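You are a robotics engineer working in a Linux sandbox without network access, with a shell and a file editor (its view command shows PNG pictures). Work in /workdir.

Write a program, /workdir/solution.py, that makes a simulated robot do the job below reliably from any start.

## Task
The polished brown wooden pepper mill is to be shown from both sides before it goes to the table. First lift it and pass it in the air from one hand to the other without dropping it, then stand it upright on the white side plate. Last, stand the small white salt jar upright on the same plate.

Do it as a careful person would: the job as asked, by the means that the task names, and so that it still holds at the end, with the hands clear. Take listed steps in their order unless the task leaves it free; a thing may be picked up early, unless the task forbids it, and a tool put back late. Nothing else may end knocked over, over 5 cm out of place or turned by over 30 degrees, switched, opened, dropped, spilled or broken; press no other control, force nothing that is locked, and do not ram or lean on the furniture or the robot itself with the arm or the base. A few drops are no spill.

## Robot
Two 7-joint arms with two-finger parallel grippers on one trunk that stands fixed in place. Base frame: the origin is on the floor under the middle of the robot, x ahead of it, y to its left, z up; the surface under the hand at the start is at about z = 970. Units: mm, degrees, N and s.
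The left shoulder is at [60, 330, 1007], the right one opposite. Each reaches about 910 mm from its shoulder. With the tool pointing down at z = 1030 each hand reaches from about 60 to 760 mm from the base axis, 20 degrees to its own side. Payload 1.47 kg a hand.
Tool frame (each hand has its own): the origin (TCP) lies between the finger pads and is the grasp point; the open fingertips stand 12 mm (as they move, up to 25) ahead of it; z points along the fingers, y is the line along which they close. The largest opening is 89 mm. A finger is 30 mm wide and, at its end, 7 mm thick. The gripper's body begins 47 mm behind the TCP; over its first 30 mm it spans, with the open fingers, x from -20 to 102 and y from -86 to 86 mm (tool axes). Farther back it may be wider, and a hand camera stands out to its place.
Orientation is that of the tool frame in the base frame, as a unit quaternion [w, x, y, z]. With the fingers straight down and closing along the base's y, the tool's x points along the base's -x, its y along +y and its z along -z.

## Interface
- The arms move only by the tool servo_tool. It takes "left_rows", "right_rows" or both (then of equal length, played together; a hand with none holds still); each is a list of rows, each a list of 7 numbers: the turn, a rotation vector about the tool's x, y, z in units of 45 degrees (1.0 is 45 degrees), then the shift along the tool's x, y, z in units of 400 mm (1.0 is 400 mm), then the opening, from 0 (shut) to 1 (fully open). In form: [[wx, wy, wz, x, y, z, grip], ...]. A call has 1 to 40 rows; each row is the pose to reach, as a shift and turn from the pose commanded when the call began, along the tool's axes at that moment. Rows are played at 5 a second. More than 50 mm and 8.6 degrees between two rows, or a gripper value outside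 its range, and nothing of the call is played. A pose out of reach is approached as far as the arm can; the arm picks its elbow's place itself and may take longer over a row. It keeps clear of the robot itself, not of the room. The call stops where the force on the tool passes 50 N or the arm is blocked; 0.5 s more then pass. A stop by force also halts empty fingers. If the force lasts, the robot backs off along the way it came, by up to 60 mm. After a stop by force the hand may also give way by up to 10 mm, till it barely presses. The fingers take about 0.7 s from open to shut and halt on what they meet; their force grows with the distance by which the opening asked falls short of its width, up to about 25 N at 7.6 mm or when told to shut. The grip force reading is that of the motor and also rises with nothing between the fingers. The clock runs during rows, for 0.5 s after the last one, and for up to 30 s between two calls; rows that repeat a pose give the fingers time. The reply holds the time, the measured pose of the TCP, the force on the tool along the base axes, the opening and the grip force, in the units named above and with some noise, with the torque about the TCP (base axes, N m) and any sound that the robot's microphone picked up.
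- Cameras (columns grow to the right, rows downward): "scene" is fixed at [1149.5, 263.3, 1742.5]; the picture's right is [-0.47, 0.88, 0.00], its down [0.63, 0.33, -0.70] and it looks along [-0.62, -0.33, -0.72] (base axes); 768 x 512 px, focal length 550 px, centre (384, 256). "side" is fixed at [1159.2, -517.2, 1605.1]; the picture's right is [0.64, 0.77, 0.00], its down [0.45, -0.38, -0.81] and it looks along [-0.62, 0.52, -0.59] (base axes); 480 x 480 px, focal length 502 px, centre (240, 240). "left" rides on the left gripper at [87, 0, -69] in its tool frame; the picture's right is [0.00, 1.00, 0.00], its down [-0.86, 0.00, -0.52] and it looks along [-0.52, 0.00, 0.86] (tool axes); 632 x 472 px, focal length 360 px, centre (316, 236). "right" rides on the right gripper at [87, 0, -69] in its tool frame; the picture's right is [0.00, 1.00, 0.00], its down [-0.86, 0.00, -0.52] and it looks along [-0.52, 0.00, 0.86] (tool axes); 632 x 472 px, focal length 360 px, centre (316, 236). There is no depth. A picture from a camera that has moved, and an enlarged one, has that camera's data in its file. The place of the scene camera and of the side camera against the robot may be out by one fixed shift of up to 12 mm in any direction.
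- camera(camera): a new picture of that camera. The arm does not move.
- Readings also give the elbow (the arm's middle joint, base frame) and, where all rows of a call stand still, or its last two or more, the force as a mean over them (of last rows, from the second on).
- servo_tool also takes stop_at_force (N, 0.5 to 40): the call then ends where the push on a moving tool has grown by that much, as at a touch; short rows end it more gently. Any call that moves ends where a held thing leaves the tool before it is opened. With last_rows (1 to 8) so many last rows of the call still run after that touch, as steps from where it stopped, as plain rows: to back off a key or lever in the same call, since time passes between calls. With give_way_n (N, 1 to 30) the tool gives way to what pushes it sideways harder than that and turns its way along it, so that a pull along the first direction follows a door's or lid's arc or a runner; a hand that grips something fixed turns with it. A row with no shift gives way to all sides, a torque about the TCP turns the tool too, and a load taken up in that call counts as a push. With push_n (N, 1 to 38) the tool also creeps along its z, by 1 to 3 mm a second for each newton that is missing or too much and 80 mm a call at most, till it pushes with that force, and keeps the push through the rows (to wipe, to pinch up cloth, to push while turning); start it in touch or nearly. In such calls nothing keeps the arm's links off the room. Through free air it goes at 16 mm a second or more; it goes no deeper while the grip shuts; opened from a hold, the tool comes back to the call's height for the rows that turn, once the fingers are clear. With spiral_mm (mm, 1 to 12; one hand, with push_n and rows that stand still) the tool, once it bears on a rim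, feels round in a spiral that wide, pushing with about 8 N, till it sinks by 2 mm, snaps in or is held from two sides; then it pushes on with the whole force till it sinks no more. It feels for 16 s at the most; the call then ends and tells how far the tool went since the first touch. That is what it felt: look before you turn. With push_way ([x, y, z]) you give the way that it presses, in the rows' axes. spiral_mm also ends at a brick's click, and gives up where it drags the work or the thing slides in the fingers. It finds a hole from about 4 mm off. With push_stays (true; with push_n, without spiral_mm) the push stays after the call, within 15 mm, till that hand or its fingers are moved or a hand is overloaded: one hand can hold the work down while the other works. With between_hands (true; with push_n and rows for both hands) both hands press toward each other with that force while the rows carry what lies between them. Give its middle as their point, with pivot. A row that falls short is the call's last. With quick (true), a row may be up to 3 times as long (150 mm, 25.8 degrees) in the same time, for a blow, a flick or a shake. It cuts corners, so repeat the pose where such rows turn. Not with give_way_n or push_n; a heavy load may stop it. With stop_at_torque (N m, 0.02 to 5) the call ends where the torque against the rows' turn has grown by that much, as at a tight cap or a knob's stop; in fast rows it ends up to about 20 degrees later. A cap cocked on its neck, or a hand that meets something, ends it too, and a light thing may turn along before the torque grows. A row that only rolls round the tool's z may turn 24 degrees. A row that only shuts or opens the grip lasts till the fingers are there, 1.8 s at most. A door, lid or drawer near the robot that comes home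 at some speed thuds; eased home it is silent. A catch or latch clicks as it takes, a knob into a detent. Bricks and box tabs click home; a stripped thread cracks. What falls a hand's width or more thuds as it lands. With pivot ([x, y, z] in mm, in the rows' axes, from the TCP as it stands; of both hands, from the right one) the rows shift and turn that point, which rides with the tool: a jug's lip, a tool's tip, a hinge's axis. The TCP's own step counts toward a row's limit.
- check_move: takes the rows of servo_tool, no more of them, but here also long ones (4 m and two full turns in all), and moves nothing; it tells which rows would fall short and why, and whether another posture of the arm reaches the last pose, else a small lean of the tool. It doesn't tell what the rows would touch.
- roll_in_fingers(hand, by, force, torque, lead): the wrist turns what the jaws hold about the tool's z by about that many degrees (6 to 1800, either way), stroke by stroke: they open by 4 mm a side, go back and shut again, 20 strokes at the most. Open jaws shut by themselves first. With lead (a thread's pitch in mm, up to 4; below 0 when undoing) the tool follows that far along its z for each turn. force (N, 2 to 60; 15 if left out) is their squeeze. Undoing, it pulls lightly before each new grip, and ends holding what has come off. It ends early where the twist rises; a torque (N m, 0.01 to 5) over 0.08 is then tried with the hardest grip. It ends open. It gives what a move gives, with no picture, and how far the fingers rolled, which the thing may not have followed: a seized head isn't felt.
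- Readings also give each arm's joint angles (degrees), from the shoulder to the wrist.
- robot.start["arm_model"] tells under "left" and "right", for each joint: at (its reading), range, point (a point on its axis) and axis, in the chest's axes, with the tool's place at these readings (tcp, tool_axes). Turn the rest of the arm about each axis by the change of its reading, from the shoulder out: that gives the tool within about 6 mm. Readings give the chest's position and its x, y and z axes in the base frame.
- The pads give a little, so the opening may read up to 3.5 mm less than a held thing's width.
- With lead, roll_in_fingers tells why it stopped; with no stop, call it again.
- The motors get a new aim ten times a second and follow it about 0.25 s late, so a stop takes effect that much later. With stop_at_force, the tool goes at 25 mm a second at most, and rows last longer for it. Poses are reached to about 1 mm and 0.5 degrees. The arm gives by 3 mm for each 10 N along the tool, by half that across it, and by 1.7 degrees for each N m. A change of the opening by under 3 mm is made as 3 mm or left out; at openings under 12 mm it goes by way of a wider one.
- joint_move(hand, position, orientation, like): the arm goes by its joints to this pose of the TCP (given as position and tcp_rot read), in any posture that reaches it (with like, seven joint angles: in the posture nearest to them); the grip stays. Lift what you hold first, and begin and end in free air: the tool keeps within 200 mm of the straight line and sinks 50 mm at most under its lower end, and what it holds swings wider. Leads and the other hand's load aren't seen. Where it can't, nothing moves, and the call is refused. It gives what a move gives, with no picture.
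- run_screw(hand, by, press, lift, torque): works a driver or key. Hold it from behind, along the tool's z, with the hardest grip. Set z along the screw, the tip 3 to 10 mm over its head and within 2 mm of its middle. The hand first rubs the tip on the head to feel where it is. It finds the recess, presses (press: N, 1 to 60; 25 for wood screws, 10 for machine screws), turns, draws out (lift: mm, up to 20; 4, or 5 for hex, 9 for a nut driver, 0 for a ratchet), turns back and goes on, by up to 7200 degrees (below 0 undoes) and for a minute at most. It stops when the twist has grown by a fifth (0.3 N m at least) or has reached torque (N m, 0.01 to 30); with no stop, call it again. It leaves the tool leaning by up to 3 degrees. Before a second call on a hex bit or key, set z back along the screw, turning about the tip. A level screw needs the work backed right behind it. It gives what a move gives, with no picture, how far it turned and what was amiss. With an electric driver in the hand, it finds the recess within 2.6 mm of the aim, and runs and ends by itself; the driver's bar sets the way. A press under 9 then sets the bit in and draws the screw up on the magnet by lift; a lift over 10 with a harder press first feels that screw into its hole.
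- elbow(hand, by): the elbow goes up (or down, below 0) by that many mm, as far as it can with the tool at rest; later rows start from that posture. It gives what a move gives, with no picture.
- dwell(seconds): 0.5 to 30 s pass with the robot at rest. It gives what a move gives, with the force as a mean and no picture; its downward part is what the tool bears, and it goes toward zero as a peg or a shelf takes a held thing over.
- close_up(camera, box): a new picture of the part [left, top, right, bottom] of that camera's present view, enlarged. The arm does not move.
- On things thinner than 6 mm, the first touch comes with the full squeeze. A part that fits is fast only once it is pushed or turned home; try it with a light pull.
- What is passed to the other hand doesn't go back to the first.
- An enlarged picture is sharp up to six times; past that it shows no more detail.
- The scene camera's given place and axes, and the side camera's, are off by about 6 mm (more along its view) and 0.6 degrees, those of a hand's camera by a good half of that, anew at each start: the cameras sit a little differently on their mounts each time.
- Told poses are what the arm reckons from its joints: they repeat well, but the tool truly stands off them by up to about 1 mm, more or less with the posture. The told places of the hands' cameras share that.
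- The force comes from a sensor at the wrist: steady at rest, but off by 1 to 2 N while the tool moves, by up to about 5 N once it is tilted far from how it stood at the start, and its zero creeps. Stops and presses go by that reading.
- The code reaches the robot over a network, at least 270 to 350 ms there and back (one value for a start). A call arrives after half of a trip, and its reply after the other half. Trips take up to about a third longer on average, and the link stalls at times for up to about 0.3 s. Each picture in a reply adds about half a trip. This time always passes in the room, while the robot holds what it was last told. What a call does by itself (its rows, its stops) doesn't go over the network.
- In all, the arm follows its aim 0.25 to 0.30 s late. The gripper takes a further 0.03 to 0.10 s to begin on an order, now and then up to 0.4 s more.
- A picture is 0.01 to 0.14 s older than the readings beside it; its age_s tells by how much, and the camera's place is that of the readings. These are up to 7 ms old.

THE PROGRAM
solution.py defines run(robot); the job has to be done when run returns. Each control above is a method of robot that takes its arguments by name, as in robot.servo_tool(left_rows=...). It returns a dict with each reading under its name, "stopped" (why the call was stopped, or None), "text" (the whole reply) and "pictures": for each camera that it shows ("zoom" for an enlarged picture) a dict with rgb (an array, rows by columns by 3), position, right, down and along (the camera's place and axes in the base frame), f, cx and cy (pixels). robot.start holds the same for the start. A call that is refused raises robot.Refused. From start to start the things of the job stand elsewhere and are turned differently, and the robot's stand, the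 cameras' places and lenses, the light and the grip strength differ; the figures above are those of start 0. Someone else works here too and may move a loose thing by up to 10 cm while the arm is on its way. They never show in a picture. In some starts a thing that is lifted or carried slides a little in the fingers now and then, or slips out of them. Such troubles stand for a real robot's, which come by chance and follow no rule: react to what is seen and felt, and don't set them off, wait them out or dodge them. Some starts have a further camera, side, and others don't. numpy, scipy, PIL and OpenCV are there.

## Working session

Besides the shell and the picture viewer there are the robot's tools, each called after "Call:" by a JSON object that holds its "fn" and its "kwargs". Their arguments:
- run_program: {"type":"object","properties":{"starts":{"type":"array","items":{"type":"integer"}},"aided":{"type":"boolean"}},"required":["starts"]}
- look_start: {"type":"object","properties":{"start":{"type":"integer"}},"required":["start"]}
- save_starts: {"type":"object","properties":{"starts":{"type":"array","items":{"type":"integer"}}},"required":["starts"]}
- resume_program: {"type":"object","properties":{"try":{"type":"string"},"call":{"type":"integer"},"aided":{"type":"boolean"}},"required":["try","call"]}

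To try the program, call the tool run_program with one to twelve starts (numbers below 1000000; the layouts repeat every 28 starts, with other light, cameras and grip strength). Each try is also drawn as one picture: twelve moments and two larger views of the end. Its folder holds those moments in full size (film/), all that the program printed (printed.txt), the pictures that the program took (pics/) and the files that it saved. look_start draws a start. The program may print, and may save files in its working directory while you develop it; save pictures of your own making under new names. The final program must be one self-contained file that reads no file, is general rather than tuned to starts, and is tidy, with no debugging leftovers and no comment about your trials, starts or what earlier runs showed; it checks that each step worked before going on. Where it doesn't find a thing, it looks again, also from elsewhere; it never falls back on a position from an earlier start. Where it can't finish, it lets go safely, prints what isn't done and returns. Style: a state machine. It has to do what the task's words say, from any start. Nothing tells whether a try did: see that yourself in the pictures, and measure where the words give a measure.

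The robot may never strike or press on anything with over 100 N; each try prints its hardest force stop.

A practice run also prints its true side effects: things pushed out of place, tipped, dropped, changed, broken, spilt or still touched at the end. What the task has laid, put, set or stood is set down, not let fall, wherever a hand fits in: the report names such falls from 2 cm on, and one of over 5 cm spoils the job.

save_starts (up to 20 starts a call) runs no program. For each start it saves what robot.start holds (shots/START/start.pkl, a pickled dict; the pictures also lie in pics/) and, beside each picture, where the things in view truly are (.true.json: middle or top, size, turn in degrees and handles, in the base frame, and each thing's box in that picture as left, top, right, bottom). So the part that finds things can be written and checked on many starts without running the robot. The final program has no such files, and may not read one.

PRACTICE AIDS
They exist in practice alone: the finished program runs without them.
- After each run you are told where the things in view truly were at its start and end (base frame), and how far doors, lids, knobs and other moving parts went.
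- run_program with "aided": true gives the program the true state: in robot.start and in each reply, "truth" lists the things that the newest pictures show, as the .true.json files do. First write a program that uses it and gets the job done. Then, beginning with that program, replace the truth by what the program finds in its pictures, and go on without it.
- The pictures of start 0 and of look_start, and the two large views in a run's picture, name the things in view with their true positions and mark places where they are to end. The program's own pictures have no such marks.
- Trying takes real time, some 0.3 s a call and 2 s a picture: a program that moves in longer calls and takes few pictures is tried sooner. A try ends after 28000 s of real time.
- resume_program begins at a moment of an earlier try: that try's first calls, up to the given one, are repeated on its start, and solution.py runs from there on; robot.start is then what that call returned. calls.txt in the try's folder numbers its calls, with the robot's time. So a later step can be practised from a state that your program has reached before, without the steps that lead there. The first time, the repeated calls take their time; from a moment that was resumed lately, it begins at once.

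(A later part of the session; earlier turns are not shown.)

View /workdir/view/a.png

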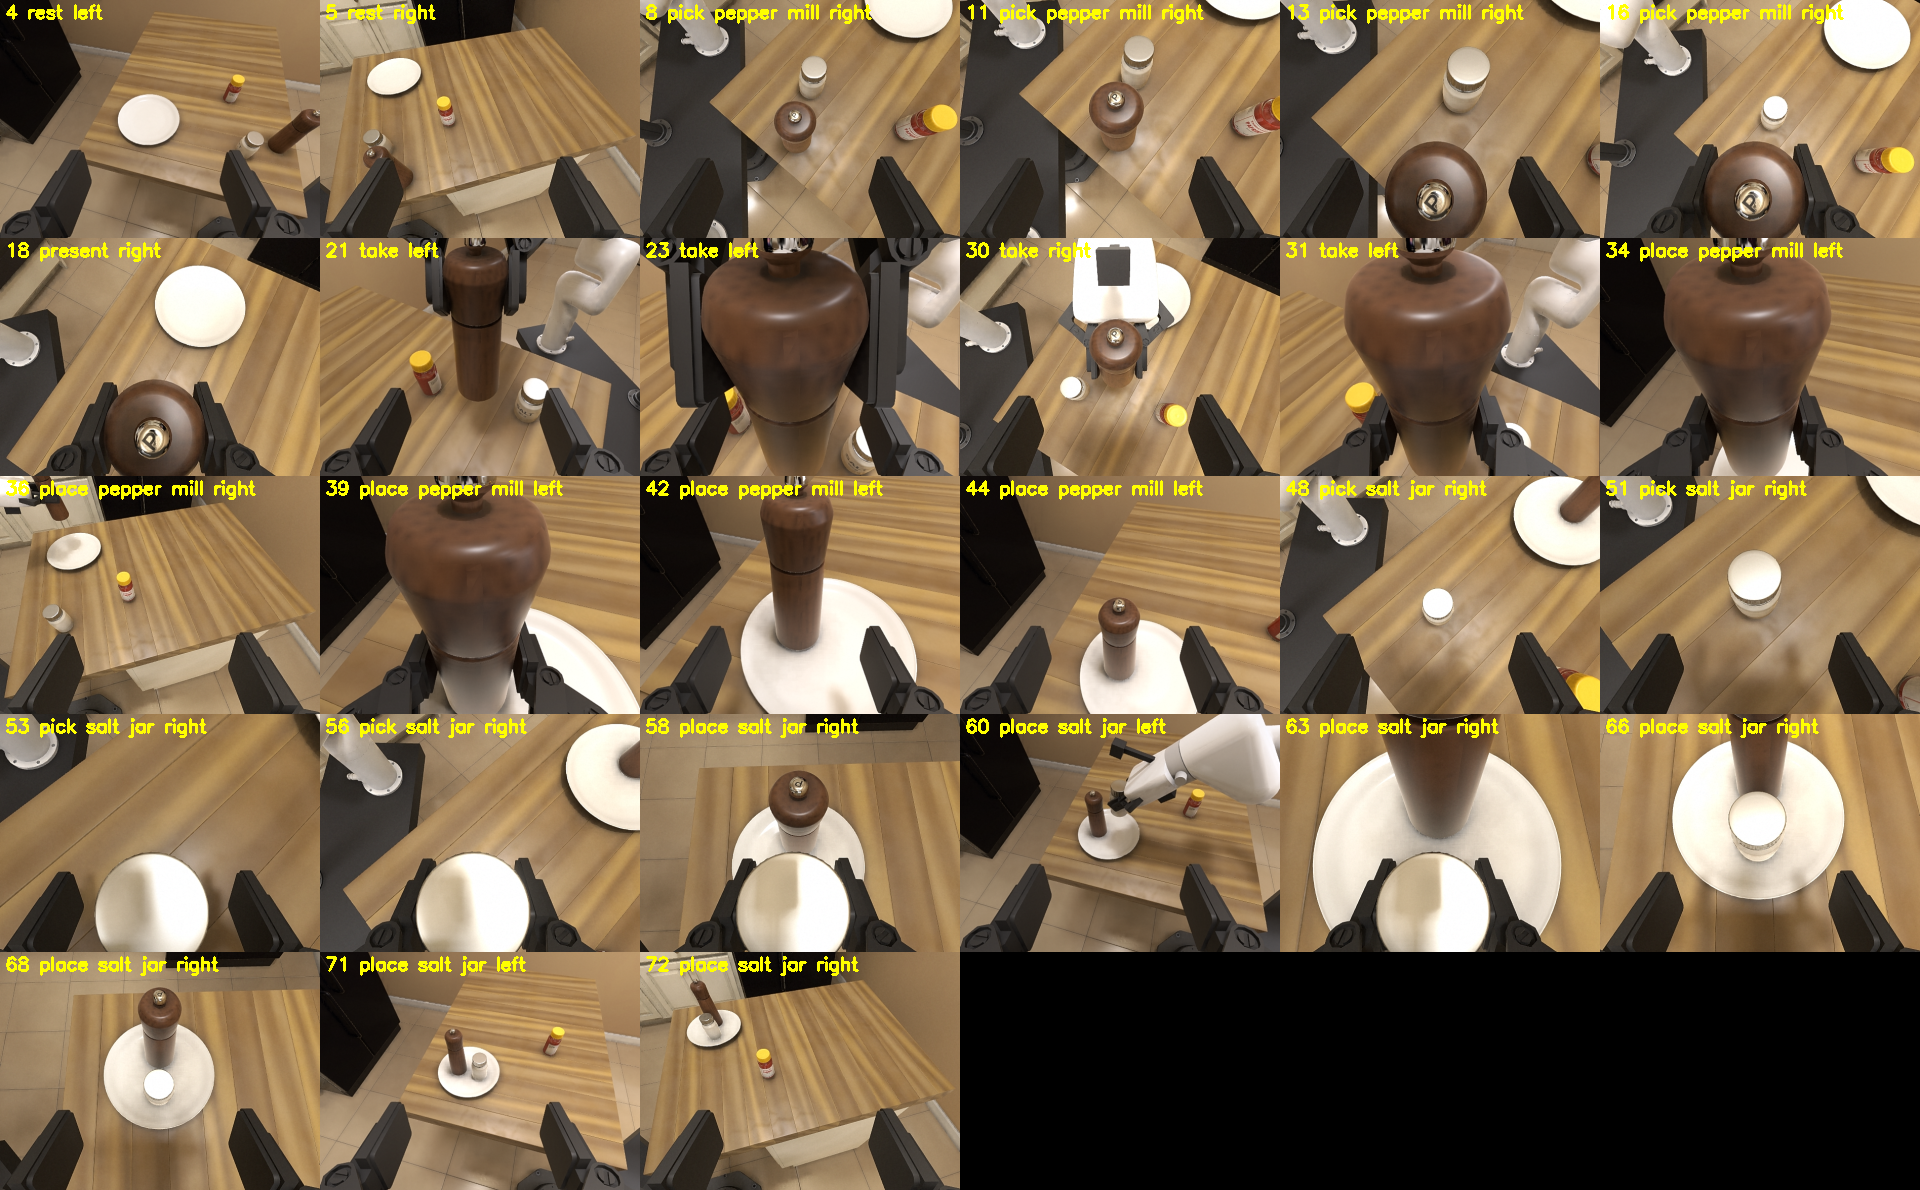

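```bash
cd /workdir && ls -la . src dev runs && cat src/a_head.py src/c_arm.py src/b_shapes.py
```

```text
.:
total 72
drwxr-xr-x  9 agent agent  4096 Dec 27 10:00 .
drwxr-xr-x 22 root  root   4096 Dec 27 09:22 ..
drwxr-xr-x  2 agent agent  4096 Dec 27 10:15 dev
drwxr-xr-x  2 agent agent  4096 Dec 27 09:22 pics
drwxr-xr-x 18 agent agent  4096 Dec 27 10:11 runs
drwxr-xr-x 42 agent agent  4096 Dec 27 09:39 shots
-rw-r--r--  1 agent agent 28708 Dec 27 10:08 solution.py
drwxr-xr-x  2 agent agent  4096 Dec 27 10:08 src
drwxr-xr-x  3 agent agent  4096 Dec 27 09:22 start0
drwxr-xr-x  2 agent agent  4096 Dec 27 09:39 view

dev:
total 92
drwxr-xr-x 2 agent agent 4096 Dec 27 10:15 .
drwxr-xr-x 9 agent agent 4096 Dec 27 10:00 ..
-rw-r--r-- 1 agent agent 3388 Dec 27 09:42 base.py
-rw-r--r-- 1 agent agent  789 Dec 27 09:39 crop.py
-rw-r--r-- 1 agent agent 1261 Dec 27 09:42 e1.py
-rw-r--r-- 1 agent agent  221 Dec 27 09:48 e2.py
-rw-r--r-- 1 agent agent 1265 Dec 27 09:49 e3.py
-rw-r--r-- 1 agent agent 9066 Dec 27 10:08 job0.py
-rw-r--r-- 1 agent agent 3309 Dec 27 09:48 kin.py
-rw-r--r-- 1 agent agent  283 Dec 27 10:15 logs.py
-rw-r--r-- 1 agent agent  854 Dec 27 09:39 mont.py
-rw-r--r-- 1 agent agent 1411 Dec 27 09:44 ov1.py
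-rw-r--r-- 1 agent agent 1349 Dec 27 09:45 ov2.py
-rw-r--r-- 1 agent agent 1321 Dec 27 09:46 pairs.py
-rw-r--r-- 1 agent agent 1136 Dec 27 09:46 prof.py
-rw-r--r-- 1 agent agent  602 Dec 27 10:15 slides.py
-rw-r--r-- 1 agent agent  606 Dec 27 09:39 summ.py
-rw-r--r-- 1 agent agent 1344 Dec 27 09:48 t1.py
-rw-r--r-- 1 agent agent  781 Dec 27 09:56 t2.py
-rw-r--r-- 1 agent agent  781 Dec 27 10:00 t3.py
-rw-r--r-- 1 agent agent  336 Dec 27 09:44 zs.py

runs:
total 72
drwxr-xr-x 18 agent agent 4096 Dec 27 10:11 .
drwxr-xr-x  9 agent agent 4096 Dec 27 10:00 ..
drwxr-xr-x  4 agent agent 4096 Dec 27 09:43 003_start0
drwxr-xr-x  4 agent agent 4096 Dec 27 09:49 004_start8
drwxr-xr-x  4 agent agent 4096 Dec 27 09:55 005_start0
drwxr-xr-x  4 agent agent 4096 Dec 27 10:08 006_start0
drwxr-xr-x  4 agent agent 4096 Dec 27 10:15 007_start1
drwxr-xr-x  4 agent agent 4096 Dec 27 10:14 007_start10
drwxr-xr-x  4 agent agent 4096 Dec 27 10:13 007_start11
drwxr-xr-x  4 agent agent 4096 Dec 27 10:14 007_start12
drwxr-xr-x  4 agent agent 4096 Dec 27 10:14 007_start2
drwxr-xr-x  4 agent agent 4096 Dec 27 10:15 007_start3
drwxr-xr-x  4 agent agent 4096 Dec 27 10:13 007_start4
drwxr-xr-x  4 agent agent 4096 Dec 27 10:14 007_start5
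drwxr-xr-x  4 agent agent 4096 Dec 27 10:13 007_start6
drwxr-xr-x  4 agent agent 4096 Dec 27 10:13 007_start7
drwxr-xr-x  4 agent agent 4096 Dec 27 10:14 007_start8
drwxr-xr-x  4 agent agent 4096 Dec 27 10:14 007_start9

src:
total 36
drwxr-xr-x 2 agent agent 4096 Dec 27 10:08 .
drwxr-xr-x 9 agent agent 4096 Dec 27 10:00 ..
-rw-r--r-- 1 agent agent 3757 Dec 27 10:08 a_head.py
-rw-r--r-- 1 agent agent 1372 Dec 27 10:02 b_shapes.py
-rw-r--r-- 1 agent agent 6243 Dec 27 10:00 c_arm.py
-rw-r--r-- 1 agent agent 2952 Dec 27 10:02 d_rig.py
-rw-r--r-- 1 agent agent 5318 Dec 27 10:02 e_plan.py
"""Pass the pepper mill from one hand to the other, then stand it and the salt jar on the side plate.

Lengths are in mm and poses are 4 x 4 matrices in the base frame. The things are solids of
revolution: the pose of one has its origin in the middle of its foot and its z along its axis.
"""

from dataclasses import dataclass

import cv2
import numpy as np
from scipy.spatial.distance import cdist
from scipy.spatial.transform import Rotation

SIDES = ("left", "right")
OTHER = {"left": "right", "right": "left"}
UP = np.array([0.0, 0.0, 1.0])

TABLE_Z = 970.0
PLATE_FLOOR = 6.0
FULL_OPENING = 89.0


# ---------------------------------------------------------------------------------------------
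# Geometry
# ---------------------------------------------------------------------------------------------

def unit(vector):
    vector = np.asarray(vector, float)
    return vector / np.maximum(np.linalg.norm(vector, axis=-1, keepdims=True), 1e-9)


def heading(degrees):
    """The level direction that lies so many degrees to the left of straight ahead."""
    angle = np.radians(degrees)
    return np.stack([np.cos(angle), np.sin(angle), np.zeros_like(angle)], axis=-1)


def bearing(vector):
    return np.degrees(np.arctan2(vector[..., 1], vector[..., 0]))


def angle_between(a, b):
    return np.degrees(np.arccos(np.clip(np.sum(unit(a) * unit(b), axis=-1), -1, 1)))


def make_pose(origin, z, x):
    """The pose with this origin and z axis whose x axis lies as near to x as it can."""
    origin, z, x = np.broadcast_arrays(np.asarray(origin, float), unit(z), np.asarray(x, float))
    y = unit(np.cross(z, x))
    pose = np.zeros(origin.shape[:-1] + (4, 4))
    pose[..., :3, :] = np.stack([np.cross(y, z), y, z, origin], axis=-1)
    pose[..., 3, 3] = 1
    return pose


def thing_pose(foot, axis=UP):
    return make_pose(foot, axis, np.where(np.abs(unit(axis)[..., :1]) < 0.9, [1, 0, 0], UP))


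def origin_of(pose):
    return pose[..., :3, 3]


def axis_of(pose):
    return pose[..., :3, 2]


def shifted(pose, shift):
    pose = np.array(pose)
    pose[..., :3, 3] += shift
    return pose


def raised(pose, height):
    return shifted(pose, np.multiply.outer(height, UP))


def backed(pose, distance):
    return shifted(pose, -distance * axis_of(pose))


def transform(pose, points):
    return points @ np.swapaxes(pose[..., :3, :3], -1, -2) + origin_of(pose)[..., None, :]


def turn_between(a, b):
    """The rotation vector, in the axes of pose a, that turns it into pose b."""
    relative = np.swapaxes(a[..., :3, :3], -1, -2) @ b[..., :3, :3]
    return Rotation.from_matrix(relative.reshape(-1, 3, 3)).as_rotvec().reshape(relative.shape[:-1])


def blend(a, b, share):
    """The poses that lie this share of the straight way from a to b."""
    share = np.asarray(share)[..., None]
    turn = turn_between(a, b) * share
    pose = np.zeros(turn.shape[:-1] + (4, 4))
    pose[..., :3, :3] = a[..., :3, :3] @ Rotation.from_rotvec(turn.reshape(-1, 3)).as_matrix().reshape(turn.shape + (3,))
    pose[..., :3, 3] = origin_of(a) + (origin_of(b) - origin_of(a)) * share
    pose[..., 3, 3] = 1
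    return pose


def tool_pose(point, direction, pitch, up=UP):
    """The tool at a point, camera uppermost, aimed along a direction and pitched down from it."""
    pitch = np.radians(pitch)[..., None]
    return make_pose(point, np.cos(pitch) * direction - np.sin(pitch) * up,
                     np.sin(pitch) * direction + np.cos(pitch) * up)


def combinations(*choices):
    """Every combination of the choices, as one array for each of them."""
    picks = np.meshgrid(*[np.arange(len(choice)) for choice in choices], indexing="ij")
    return [np.asarray(choice, float)[pick.ravel()] for choice, pick in zip(choices, picks)]


# ---------------------------------------------------------------------------------------------
# The arms
# ---------------------------------------------------------------------------------------------

def beads(*strings):
    """Spheres along strings given as (one end, other end, its radius, the other's, count)."""
    centres = [np.linspace(a, b, count, axis=-2) for a, b, _, _, count in strings]
    radii = [np.linspace(ra, rb, count) for _, _, ra, rb, count in strings]
    return np.concatenate(centres, axis=-2), np.concatenate(radii)


def hand_spheres(opening):
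    """The gripper with its camera as spheres in the tool frame."""
    pad = opening / 2 + 6
    knuckle = opening / 2 + 26
    ahead = np.sqrt(55 ** 2 - (knuckle - 35) ** 2) - 42
    strings = [((0, 0, -255), (0, 0, -140), 43, 39, 5),
               ((42, 0, -119), (76, 0, -97), 9, 9, 3),
               ((94, 0, -81), (94, 0, -81), 20, 20, 1),
               ((-41, 0, -117), (-41, 0, -99), 21, 21, 2)]
    for s in (-1, 1):
        strings += [((0, s * 42, -165), (0, s * 18, -125), 14, 34, 2),
                    ((0, s * 24, -100), (0, s * 32, -66), 30, 23, 3),
                    ((0, s * 10, -67), (0, s * 10, -67), 23, 23, 1),
                    ((0, s * 52, -88), (0, s * (knuckle + 5), ahead - 68), 11, 13, 3),
                    ((0, s * (knuckle - 2), ahead - 52), (0, s * (pad + 1), ahead - 36), 12, 13, 3)]
        strings += [((x, s * pad, ahead - 22), (x, s * pad, ahead + 6), 7, 7, 4) for x in (-9, 0, 9)]
    return beads(*strings)


class Arm:
    """Kinematics and bulk of one arm. Joint angles are in radians, with any leading axes."""

    REACH_SCALE = 300.0

    def __init__(self, start, side):
        model = start["arm_model"][side]
        chest = np.array(start["chest position"], float)
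        self.mirror = 1 if side == "right" else -1
        self.reference = np.radians(model["at"])
        self.low, self.high = np.radians(model["range"]).T
        self.points = chest + model["point"]
        self.axes = unit(model["axis"])
        self.cross = np.array([np.cross(np.eye(3), axis) for axis in self.axes])
        self.tool = make_pose(chest + model["tcp"], model["tool_axes"][2], model["tool_axes"][0])
        self.shoulder = self.points[1]

    def forward(self, joints):
        """The tool's pose, and a point on each joint's axis with that axis."""
        turns = (joints - self.reference)[..., None, None]
        steps = np.eye(3) + np.sin(turns) * self.cross + (1 - np.cos(turns)) * (self.cross @ self.cross)
        link = np.broadcast_to(np.eye(4), joints.shape[:-1] + (4, 4)).copy()
        points, axes = [], []
        for k in range(7):
            points.append(link[..., :3, :3] @ self.points[k] + origin_of(link))
            axes.append(link[..., :3, :3] @ self.axes[k])
            link[..., :3, :3] = link[..., :3, :3] @ steps[..., k, :, :]
            link[..., :3, 3] = points[-1] - link[..., :3, :3] @ self.points[k]
        return link @ self.tool, np.stack(points, axis=-2), np.stack(axes, axis=-2)

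    def step(self, joints, goal, wish=0.0):
        """The least change of the joints, beside the one wished for, that leads toward a pose."""
        tool, points, axes = self.forward(joints)
        lever = (origin_of(tool)[..., None, :] - points) / self.REACH_SCALE
        effect = np.concatenate([np.cross(axes, lever), axes], axis=-1)
        twist = np.cross(tool[..., :3, :3], goal[..., :3, :3], axis=-2).sum(axis=-1) / 2
        error = np.concatenate([(origin_of(goal) - origin_of(tool)) / self.REACH_SCALE, twist], axis=-1)
        error -= (np.broadcast_to(wish, joints.shape)[..., None, :] @ effect)[..., 0, :]
        damped = np.swapaxes(effect, -1, -2) @ effect + 1e-3 * np.eye(6)
        change = wish + (effect @ np.linalg.solve(damped, error[..., None]))[..., 0]
        change /= np.maximum(1, np.abs(change).max(axis=-1, keepdims=True) / 0.4)
        return np.clip(joints + change, self.low, self.high)

    def follow(self, joints, paths):
        """The joint angles that the arm takes along paths of its tool."""
        joints = np.broadcast_to(joints, paths.shape[:-3] + (7,))
        course = []
        for k in range(paths.shape[-3]):
            for _ in range(3):
                joints = self.step(joints, paths[..., k, :, :])
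            course.append(joints)
        return np.stack(course, axis=-2)

    def posture(self, goals):
        """Joint angles for these poses with the elbow up and the arm as untwisted as may be."""
        joints = np.tile(np.radians([0.0, -10, 0, 100, 0, 40, 0]), (len(goals), 1))
        joints[:, 0] = self.mirror * np.radians(bearing(origin_of(backed(goals, 200)) - self.shoulder))
        for k in range(30):
            joints = self.step(joints, goals, -joints * [0, 0, 0.3, 0, 0.1, 0, 0] * (k < 24))
        return joints

    def miss(self, joints, goals):
        """By how much the tool misses these poses, in mm."""
        off = self.forward(joints)[0] - goals
        return np.linalg.norm(origin_of(off), axis=-1) + 200 * np.linalg.norm(off[..., :3, :3], axis=(-1, -2))

    def spheres(self, joints, opening):
        """Centres and radii of spheres that fill the arm from the shoulder out, and the gripper."""
        tool, points, axes = self.forward(joints)
        shoulder, upper, elbow, wrist, flange = (points[..., k, :] for k in (1, 2, 3, 5, 6))
        at_shoulder, at_elbow, forearm, at_wrist = (self.mirror * axes[..., k, :] for k in (1, 3, 4, 5))
        knee = shoulder + 0.35 * (upper - shoulder)
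        links, radii = beads(
            (shoulder + 70 * at_shoulder, knee + 55 * at_shoulder, 50, 48, 2),
            (knee, upper, 48, 48, 5),
            (elbow + 10 * at_elbow, elbow - 65 * at_elbow, 48, 48, 3),
            (wrist - 262 * forearm - 20 * at_elbow, wrist - 142 * forearm, 46, 45, 4),
            (wrist - 122 * forearm - 25 * at_wrist, wrist - 52 * at_wrist, 40, 42, 4),
            (wrist + 12 * at_wrist, flange - 105 * axis_of(tool), 45, 44, 3),
            (wrist - 15 * at_wrist, flange - 45 * axis_of(tool), 43, 40, 3))
        hand, hand_radii = hand_spheres(opening)
        return np.concatenate([links, transform(tool, hand)], axis=-2), np.concatenate([radii, hand_radii])


class Shape:
    def __init__(self, name, profile):
        self.name = name
        self.profile = np.array(profile, float)
        self.height = self.profile[:, 0].max()
        self.radius = self.profile[:, 1].max()

    def width_at(self, height):
        return 2 * np.interp(height, *self.profile.T)

    def middle(self, pose):
        return origin_of(pose) + axis_of(pose) * self.height / 2

    def gap(self, pose, centres, radii):
        """The distance from spheres to the cylinder that encloses the thing."""
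        offset = centres - self.middle(pose)
        along = offset @ axis_of(pose)
        across = np.sqrt(np.maximum(np.sum(offset ** 2, axis=-1) - along ** 2, 0))
        return np.hypot(np.maximum(across - self.radius, 0), np.maximum(np.abs(along) - self.height / 2, 0)) - radii

    def spheres(self, pose):
        inset = 0.6 * self.radius
        centres, radii = beads(((0, 0, inset), (0, 0, self.height - inset), self.radius, self.radius, 6))
        return transform(pose, centres), radii


MILL = Shape("pepper mill", [(0,26),(5,27.5),(122,22),(156,23.7),(165,18.5),(168,12),(170,7),(178,7),(180,4)])
SALT = Shape("salt jar", [(0,22),(3,24),(62,24),(71,19),(73,21),(89,21)])
SPICE = Shape("spice jar", [(0,20),(3,21.5),(76,21.5),(85,19.5),(103,19.5)])
PLATE = Shape("side plate", [(0,60),(20,99)])
SHAPES = (MILL, SALT, SPICE, PLATE)
```

```bash
cd /workdir && cat src/d_rig.py src/e_plan.py dev/job0.py dev/logs.py dev/slides.py dev/mont.py
```

```text
class Rig:
    """The robot's controls in terms of poses, with the latest readings."""

    def __init__(self, robot):
        self.robot = robot
        self.readings = dict(robot.start)
        self.arms = {side: Arm(robot.start, side) for side in SIDES}
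        self.grip = {side: 1.0 for side in SIDES}
        self.fixed_cameras = [name for name in robot.start["pictures"] if name not in SIDES]

    def tool(self, side):
        w, x, y, z = self.readings[f"{side}_tcp_rot"]
        axes = Rotation.from_quat([x, y, z, w]).as_matrix()
        return make_pose(self.readings[f"{side}_position"], axes[:, 2], axes[:, 0])

    def joints(self, side):
        return np.radians(self.readings[f"{side}_joint angles"])

    def opening(self, side):
        return float(np.clip(self.readings[f"{side}_grip_width"], 0, FULL_OPENING))

    def force(self, side):
        return np.array(self.readings[f"{side}_force"], float)

    def spheres(self, side):
        return self.arms[side].spheres(self.joints(side), self.opening(side))

    def picture(self, camera):
        return self.robot.camera(camera=camera)["pictures"][camera]

    def play(self, side, rows, **options):
        """Plays rows and tells why they were stopped, if they were."""
        reply = self.robot.servo_tool(**{f"{side}_rows": rows}, **options)
        self.readings.update(reply)
        return reply["stopped"]

    def set_grip(self, side, grip):
        self.grip[side] = float(grip)
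        return self.play(side, [[0, 0, 0, 0, 0, 0, self.grip[side]]] * 3)

    def wait(self, seconds):
        self.readings.update(self.robot.dwell(seconds=seconds))

    def move(self, side, path, stride, **options):
        """Moves through poses, by at most stride mm a row, easing in and out."""
        path = np.concatenate([self.tool(side)[None], np.reshape(path, (-1, 4, 4))])
        shifts = np.linalg.norm(np.diff(origin_of(path), axis=0), axis=1)
        turns = np.degrees(np.linalg.norm(turn_between(path[:-1], path[1:]), axis=1))
        marks = np.concatenate([[0], np.cumsum(np.maximum(shifts / stride, turns / 7.5) + 1e-6)])
        count = int(np.ceil(marks[-1])) + 2
        paces = np.minimum(np.minimum(np.arange(count), np.arange(count)[::-1]) + 1, 3)
        places = np.interp(np.cumsum(paces) / paces.sum() * marks[-1], marks, np.arange(len(path)))
        legs = np.minimum(places.astype(int), len(path) - 2)
        poses = blend(path[legs], path[legs + 1], places - legs)
        for part in np.array_split(poses, -(-count // 40)):
            tool = self.tool(side)
            rows = np.column_stack([np.degrees(turn_between(tool, part)) / 45,
                                    (origin_of(part) - origin_of(tool)) @ tool[:3, :3] / 400,
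                                    np.full(len(part), self.grip[side])])
            stopped = self.play(side, rows.tolist(), **options)
            if stopped:
                return stopped
        return None


# ---------------------------------------------------------------------------------------------
# Planning
# ---------------------------------------------------------------------------------------------

@dataclass
class Plan:
    index: int
    cost: float
    transit: np.ndarray
    way: np.ndarray


class Planner:
    """Picks the best of several ways by playing them through on the arm's model.

    A way is a series of tool poses. The first is reached by a free transit and the others by
    straight legs, on which the hand may touch the thing that it is after.
    """

    TRANSIT_STEPS = 14
    LEG_STEPS = 3
    ARCH = 110.0
    LEAST_ROOM = 6.0
    UPPER_ARM_SPHERES = 7

    def __init__(self, rig):
        self.rig = rig

    def best(self, side, ways, things, bias=0.0, target=None, load=None):
        """The cheapest way from where the arm is that also keeps off the other arm, or None."""
        costs, transits, centres, radii = self.simulate(side, ways, things, self.rig.joints(side), target, load)
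        costs = costs + np.tile(np.broadcast_to(bias, len(ways)), len(costs) // len(ways))
        other, other_radii = self.rig.spheres(OTHER[side])
        best = None
        for k in np.argsort(costs):
            if costs[k] >= (best.cost if best else np.inf):
                break
            gaps = cdist(centres[k].reshape(-1, 3), other) - other_radii
            room = (gaps.min(axis=1).reshape(-1, len(radii)) - radii).min(axis=1)
            cost = costs[k] + self.tightness(room[None], 20)[0]
            if cost < (best.cost if best else np.inf):
                best = Plan(k % len(ways), cost, transits[k], ways[k % len(ways)])
        return best

    def foresee(self, side, ways, things, target=None):
        """The cost of each way for an arm that comes to it in an easy posture."""
        return self.simulate(side, ways, things, None, target, None)[0]

    def simulate(self, side, ways, things, start, target, load):
        arm = self.rig.arms[side]
        easy = arm.posture(ways[:, 0])
        if start is None:
            start, transits = easy, ways[:, :1]
        else:
            transits = self.transits(arm, start, easy, ways[:, 0])
            ways = np.tile(ways, (len(transits) // len(ways), 1, 1, 1))
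        shares = np.linspace(0, 1, self.LEG_STEPS + 1)[1:]
        legs = [blend(ways[:, k, None], ways[:, k + 1, None], shares) for k in range(ways.shape[1] - 1)]
        paths = np.concatenate([transits] + legs, axis=1)
        joints = arm.follow(start, paths)
        centres, radii = arm.spheres(joints, FULL_OPENING)

        free = transits.shape[1]
        room = (centres[..., 2] - radii - TABLE_Z)[..., self.UPPER_ARM_SPHERES:].min(axis=-1)
        for shape, pose in things.items():
            part = slice(free if shape is target else None)
            room[:, part] = np.minimum(room[:, part], shape.gap(pose, centres[:, part], radii).min(axis=-1))
        costs = self.tightness(room, 12) + self.tightness(room[:, :free], 25) + self.strain(arm, joints, paths)
        if load is not None:
            costs += self.risk_to_load(load, transits, things)
        return costs, transits, centres, radii

    def transits(self, arm, start, easy, goals):
        """For each goal a swing by the joints and a straight line, each also arched upward."""
        shares = np.linspace(0, 1, self.TRANSIT_STEPS + 1)[1:]
        swings = arm.forward(start + (easy - start)[:, None] * shares[:, None])[0]
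        swings[:, -1] = goals
        lines = blend(arm.forward(start)[0], goals[:, None], shares)
        direct = np.concatenate([swings, lines])
        return np.concatenate([direct, raised(direct, self.ARCH * np.sin(np.pi * shares))])

    def tightness(self, room, scale):
        """The cost of the least room along each path. The first steps may start out tight."""
        least = (room + np.pad([self.LEAST_ROOM], (0, room.shape[1] - 1))).min(axis=1)
        return np.where(least < self.LEAST_ROOM, np.inf, 6 * np.exp(-np.maximum(least, 0) / scale))

    @staticmethod
    def strain(arm, joints, paths):
        """The cost of nearing the joints' ends, of a twisted or stretched arm and of going far."""
        degrees = np.degrees(joints)
        spare = np.degrees(np.minimum(joints - arm.low, arm.high - joints)).min(axis=(1, 2))
        bend = degrees[:, :, 3].min(axis=1)
        twist = np.abs(degrees[:, -1, [2, 4]]) @ [1 / 80, 1 / 150]
        steps = np.abs(np.diff(degrees, axis=1)).max(axis=2, initial=0)
        travel = np.linalg.norm(np.diff(origin_of(paths), axis=1), axis=2).sum(axis=1)
        costs = 3 * np.exp(-spare / 10) + 2 * np.exp((30 - bend) / 12) + twist ** 2 + steps.sum(axis=1) / 300 + travel / 1500
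        fails = (arm.miss(joints, paths).max(axis=1) > 3) | (spare < 1) | (steps.max(axis=1, initial=0) > 45)
        return np.where(fails, np.inf, costs)

    def risk_to_load(self, load, transits, things):
        shape, in_hand = load
        poses = transits @ in_hand
        centres, radii = shape.spheres(poses)
        room = (centres[..., 2] - radii - TABLE_Z).min(axis=-1)
        for other, pose in things.items():
            room = np.minimum(room, other.gap(pose, centres, radii).min(axis=-1))
        return self.tightness(room, 15) + angle_between(axis_of(poses), UP).max(axis=1) / 30


import pickle,builtins
_LOG=[]
def print(*a): _LOG.append(' '.join(str(x) for x in a))
FAST, CARRY, NEAR = 42, 28, 16
CARRY_H = 135.0
def grasps(pose, dirs, height, pitch, depth=3):
    a=axis_of(pose)
    return backed(tool_pose(origin_of(pose)+a*height, dirs, pitch, a), depth)
class Spy:
    def __init__(s, robot): s.r=robot; s.start=robot.start; s.Refused=robot.Refused; s.log=[('start',{},robot.start,'')]; s.last=dict(robot.start); s.tag=''; s.n=0
    def __getattr__(s,name):
        def f(**kw):
            r=getattr(s.r,name)(**kw); s.n+=1; s.last={**s.last,**r}
            e=dict(s.last); e['pictures']={k:{**v,'rgb':cv2.imencode('.png',v['rgb'])[1]} for k,v in r.get('pictures',{}).items()}
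            s.log.append((name,kw,e,s.tag))
            if name in('servo_tool','dwell'):
                for h in SIDES:
                    if name=='dwell' or h+'_rows' in kw:
                        print(f"#{s.n} {s.tag} {name} {h} t={r['time_s']} p={r[h+'_position']} q={[round(v) for v in r[h+'_joint angles']]} F={r[h+'_force']} M={r[h+'_moment']} w={r[h+'_grip_width']} g={r[h+'_grasp_force']} stop={r['stopped']}", [l for l in r['text'].split('\n') if 'sound' in l or 'hear' in l or 'note' in l])
            return r
        return f
class Job:
    def __init__(s, robot):
        s.spy=robot; s.rig=Rig(robot); s.planner=Planner(s.rig); s.things={}; s.held={}; s.truth(robot.start)
    def truth(s,r):
        for t in r['truth']:
            for sh in SHAPES:
                if t['name']==sh.name:
                    old=s.things.get(sh)
                    if sh not in [h[0] for h in s.held.values()]:
                        s.things[sh]=thing_pose([*t['centre'][:2],t['foot_top_z'][0]])
                        if old is not None and np.linalg.norm(origin_of(old)-origin_of(s.things[sh]))>3: print('   MOVED',t)
                    else: print('   held',t, 'expected',[np.round(sh.middle(s.rig.tool(k)@h[1])).tolist() for k,h in s.held.items()])
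                    if t['tilt']>30: raise RuntimeError('fallen')
    def look(s,*cams):
        for c in cams:
            r=s.spy.camera(camera=c); s.truth(r)
    def go(s,side,path,stride,**kw):
        st=s.rig.move(side,path,stride,**kw)
        if st and not kw: raise RuntimeError(st)
        return st
    def radial(s,side,p): return bearing(p-s.rig.arms[side].shoulder)
    def rest(s,side):
        m=s.rig.arms[side].mirror
        g=tool_pose([340,-m*330,1370],heading(m*30.),25.)
        plan=s.planner.best(side,g[None,None],s.things); s.go(side,plan.transit,FAST)
    def pick_ways(s,side,sh):
        pose=s.things[sh]
        az,ph=combinations(s.radial(side,origin_of(pose))+np.arange(-60,61,15),[35,45,55] if sh is MILL else [35,45,60])
        g=grasps(pose,heading(az),142 if sh is MILL else 54,ph,3 if sh is MILL else 4)
        pre=backed(g,85)
        return np.stack([raised(pre,50 if sh is MILL else 110),pre,g,raised(g,CARRY_H)],1), ph
    def place_ways(s,side,spots,in_hand):
        spots,az=combinations(spots,s.radial(side,origin_of(s.things[PLATE]))+np.arange(-60,61,15))
        down=s.holding(spots,az,in_hand)
        back=backed(down,75)
        return np.stack([raised(down,CARRY_H-PLATE_FLOOR),down,back,raised(back,120)],1),spots
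    def holding(s,feet,az,in_hand):
        tool=np.linalg.inv(in_hand)
        turn=az-bearing(axis_of(tool))
        return make_pose(feet,UP,heading(turn))@tool
    def nominal(s,h,ph): return np.linalg.inv(grasps(np.eye(4),heading(0.),h,ph))
    def spots(s,az): return origin_of(s.things[PLATE])+UP*PLATE_FLOOR+37*heading(az)
    def pick(s,side,sh,pitch=None):
        s.spy.tag='pick '+sh.name
        for k in range(4):
            ways,ph=s.pick_ways(side,sh)
            plan=s.planner.best(side,ways,s.things,target=sh,bias=np.abs(ph-(pitch or 45))/(3 if pitch else 30)); was=s.things[sh]
            print('plan',plan.cost,ph[plan.index],bearing(axis_of(plan.way[2])))
            s.go(side,plan.transit,FAST); s.look(side,'scene')
            if np.abs(was-s.things[sh]).max()>4: continue
            s.go(side,plan.way[1],CARRY); s.look(side)
            if np.abs(was-s.things[sh]).max()>4: s.go(side,plan.way[0],CARRY); continue
            s.go(side,plan.way[2],NEAR); s.look(side)
            if np.abs(was-s.things[sh]).max()>4: s.go(side,plan.way[1::-1],CARRY); continue
            break
        s.rig.set_grip(side,0); s.held[side]=(sh,np.linalg.inv(s.rig.tool(side))@s.things.pop(sh))
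        s.go(side,plan.way[3],NEAR); s.look(side)
    def place(s,side,spots,bias):
        sh,ih=s.held[side]; s.spy.tag='place '+sh.name
        for k in range(3):
            was=s.things[PLATE]
            ways,sp=s.place_ways(side,spots(),ih)
            plan=s.planner.best(side,ways,s.things,load=s.held[side],bias=np.repeat(bias,9)); print('plan',plan.cost,sp[plan.index],bearing(axis_of(plan.way[1])))
            s.go(side,plan.transit,CARRY); s.look(side,'scene',OTHER[side])
            if np.abs(was-s.things[PLATE]).max()<4: break
        s.go(side,raised(plan.way[1],30),NEAR)
        s.go(side,raised(plan.way[1],-8),1.6,stop_at_force=3); s.look(side)
        s.rig.set_grip(side,1); del s.held[side]
        s.go(side,backed(s.rig.tool(side),75),NEAR); s.look(side)
        s.go(side,plan.way[3],CARRY); s.look(side)
    def run(s):
        P=s.planner; plate=origin_of(s.things[PLATE])
        s.look('scene')
        cost={}
        for side in SIDES:
            w,ph=s.pick_ways(side,SALT); c=P.foresee(side,w,{k:v for k,v in s.things.items() if k is not MILL},SALT)
            for p in (35,45,60):
                near=s.spots(np.array([s.radial(side,plate)+180]))
                cost[side,p]=c[ph==p].min()+P.foresee(side,s.place_ways(side,near,s.nominal(54,p))[0],{k:v for k,v in s.things.items() if k in(PLATE,SPICE)}).min()+abs(p-45)/30
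        salt_side,salt_pitch=min(cost,key=cost.get); print(cost)
        offs=np.arange(-60,61,30.); far=lambda:s.spots(s.radial(salt_side,origin_of(s.things[PLATE]))+offs)
        cost={}
        for giver in SIDES:
            w,_=s.place_ways(OTHER[giver],far(),s.nominal(78,18))
            cost[giver]=P.foresee(giver,s.pick_ways(giver,MILL)[0],s.things,MILL).min()+(P.foresee(OTHER[giver],w,{k:v for k,v in s.things.items() if k is not MILL})+np.repeat((offs/60)**2,9)).min()
        giver=min(cost,key=cost.get); taker=OTHER[giver]; print(cost,giver,salt_side)
        s.spy.tag='rest'
        for side in sorted(SIDES,key=lambda k:-s.rig.tool(k)[2,3]): s.rest(side)
        s.look('left','right','scene')
        feet=np.array([origin_of(p) for p in s.things.values()])
        s.pick(giver,MILL)
        s.spy.tag='present'
        mid=feet.mean(0); pts=np.concatenate([[mid],mid+.35*(feet-mid),mid+.7*(feet-mid)])+UP*CARRY_H
        m=s.rig.arms[taker].mirror
        pt,azg,spread=combinations(pts,-m*np.arange(45,121,15),[150,165,180])
        gp=s.holding(pt,azg,s.held[giver][1]); tp=s.holding(pt,azg+m*spread,s.nominal(78,18))
        bias=P.foresee(taker,np.stack([backed(tp,90),tp],1),s.things)+(180-spread)/40+np.linalg.norm(pt[:,:2]-mid[:2],axis=1)/200
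        for sh,p in s.things.items(): bias=bias+np.exp(-np.maximum(np.linalg.norm(pt[:,:2]-p[:2,3],axis=1)-sh.radius,0)/50)
        plan=P.best(giver,np.stack([gp,backed(gp,90)],1),s.things,bias=bias,load=s.held[giver]); print('plan',plan.cost,pt[plan.index],azg[plan.index],spread[plan.index])
        s.go(giver,plan.transit,CARRY); s.look(giver,'scene')
        s.spy.tag='take'
        pose=s.rig.tool(giver)@s.held[giver][1]
        sp=np.array([150,165,180.]); d=heading(bearing(axis_of(s.rig.tool(giver)))+m*sp)
        g=grasps(pose,d,78,18.+0*sp)
        plan=P.best(taker,np.stack([backed(g,90),g],1),{**s.things,MILL:pose},bias=(180-sp)/40,target=MILL); print('plan',plan.cost,sp[plan.index])
        s.go(taker,plan.transit,FAST); s.look(taker)
        s.go(taker,plan.way[1],NEAR); s.look(taker,'scene')
        s.rig.set_grip(taker,0); s.rig.wait(.5); s.held[taker]=(MILL,np.linalg.inv(s.rig.tool(taker))@pose)
        s.rig.set_grip(giver,1); s.rig.wait(.5); del s.held[giver]
        s.go(giver,backed(s.rig.tool(giver),90),NEAR); s.look(giver,taker)
        s.rest(giver)
        s.place(taker,far,(offs/60)**2)
        if salt_side!=taker: s.rest(taker)
        s.look('scene')
        s.pick(salt_side,SALT,salt_pitch)
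        offs=np.array([-20,0,20.])
        s.place(salt_side,lambda:s.spots(bearing(origin_of(s.things[PLATE])-origin_of(s.things[MILL]))+offs),(offs/25)**2)
        s.rest(salt_side); s.look('scene','left','right')
def run(robot):
    spy=Spy(robot); job=Job(spy)
    try: job.run()
    except Exception as e:
        print('STOP',e)
        for k in range(3):
            spy.dwell(seconds=1.0); r=spy.camera(camera='scene'); print([t for t in r['truth'] if t['name'] in('pepper mill','salt jar')])
        spy.camera(camera='left'); spy.camera(camera='right')
    finally:
        pickle.dump(spy.log,open('log.pkl','wb')); open('dbg.txt','w').write('\n'.join(_LOG)); builtins.print([l[:150] for l in _LOG if 'STOP' in l or 'MOVED' in l])
import pickle,cv2,numpy as np
def load(d):
    out=[]
    for name,kw,e,tag in pickle.load(open(d+'/log.pkl','rb')):
        for k,p in e.get('pictures',{}).items():
            if p['rgb'].ndim<3: p['rgb']=cv2.imdecode(p['rgb'],1)
        out.append((name,kw,e,tag))
    return out
import sys,re,glob,numpy as np
for d in sys.argv[1:]:
    mx=0;tl=0;ws=set();gs=[];plans=[]
    for l in open(d+'/dbg.txt'):
        m=re.search(r"held .*'centre': (\[.*?\]).*'tilt': (\d+).*expected \[(\[.*?\])",l)
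        if m: mx=max(mx,np.linalg.norm(np.array(eval(m[1]))-eval(m[3]))); tl=max(tl,int(m[2]))
        m=re.search(r"w=([\d.]+) g=([\d.]+)",l)
        if m and float(m[1])<88: ws.add(round(float(m[1])*2)/2); gs.append(float(m[2]))
        if l.startswith('plan'): plans.append(round(float(l.split()[1]),1))
    print(d,'max dev',round(mx,1),'tilt',tl,sorted(ws),'g',np.median(gs),plans)
import cv2, numpy as np, sys
def mont(files,out,cols,w=None,labels=None):
    ims=[]
    for k,f in enumerate(files):
        im=cv2.imread(f) if isinstance(f,str) else f.copy()
        if w: im=cv2.resize(im,(w,int(im.shape[0]*w/im.shape[1])),interpolation=cv2.INTER_AREA)
        if labels: cv2.putText(im,str(labels[k]),(5,18),0,0.6,(0,255,255),2)
        ims.append(im)
    H=max(i.shape[0] for i in ims);W=max(i.shape[1] for i in ims)
    rows=(len(ims)+cols-1)//cols
    M=np.zeros((rows*H,cols*W,3),np.uint8)
    for k,i in enumerate(ims): M[k//cols*H:k//cols*H+i.shape[0],k%cols*W:k%cols*W+i.shape[1]]=i
    cv2.imwrite(out,M)
if __name__=='__main__':
    mont([f'shots/{i}/pics/000_scene.png' for i in range(0,16)],'view/a.png',4,480,range(0,16))
    mont([f'shots/{i}/pics/000_scene.png' for i in range(16,32)],'view/b.png',4,480,range(16,32))
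```

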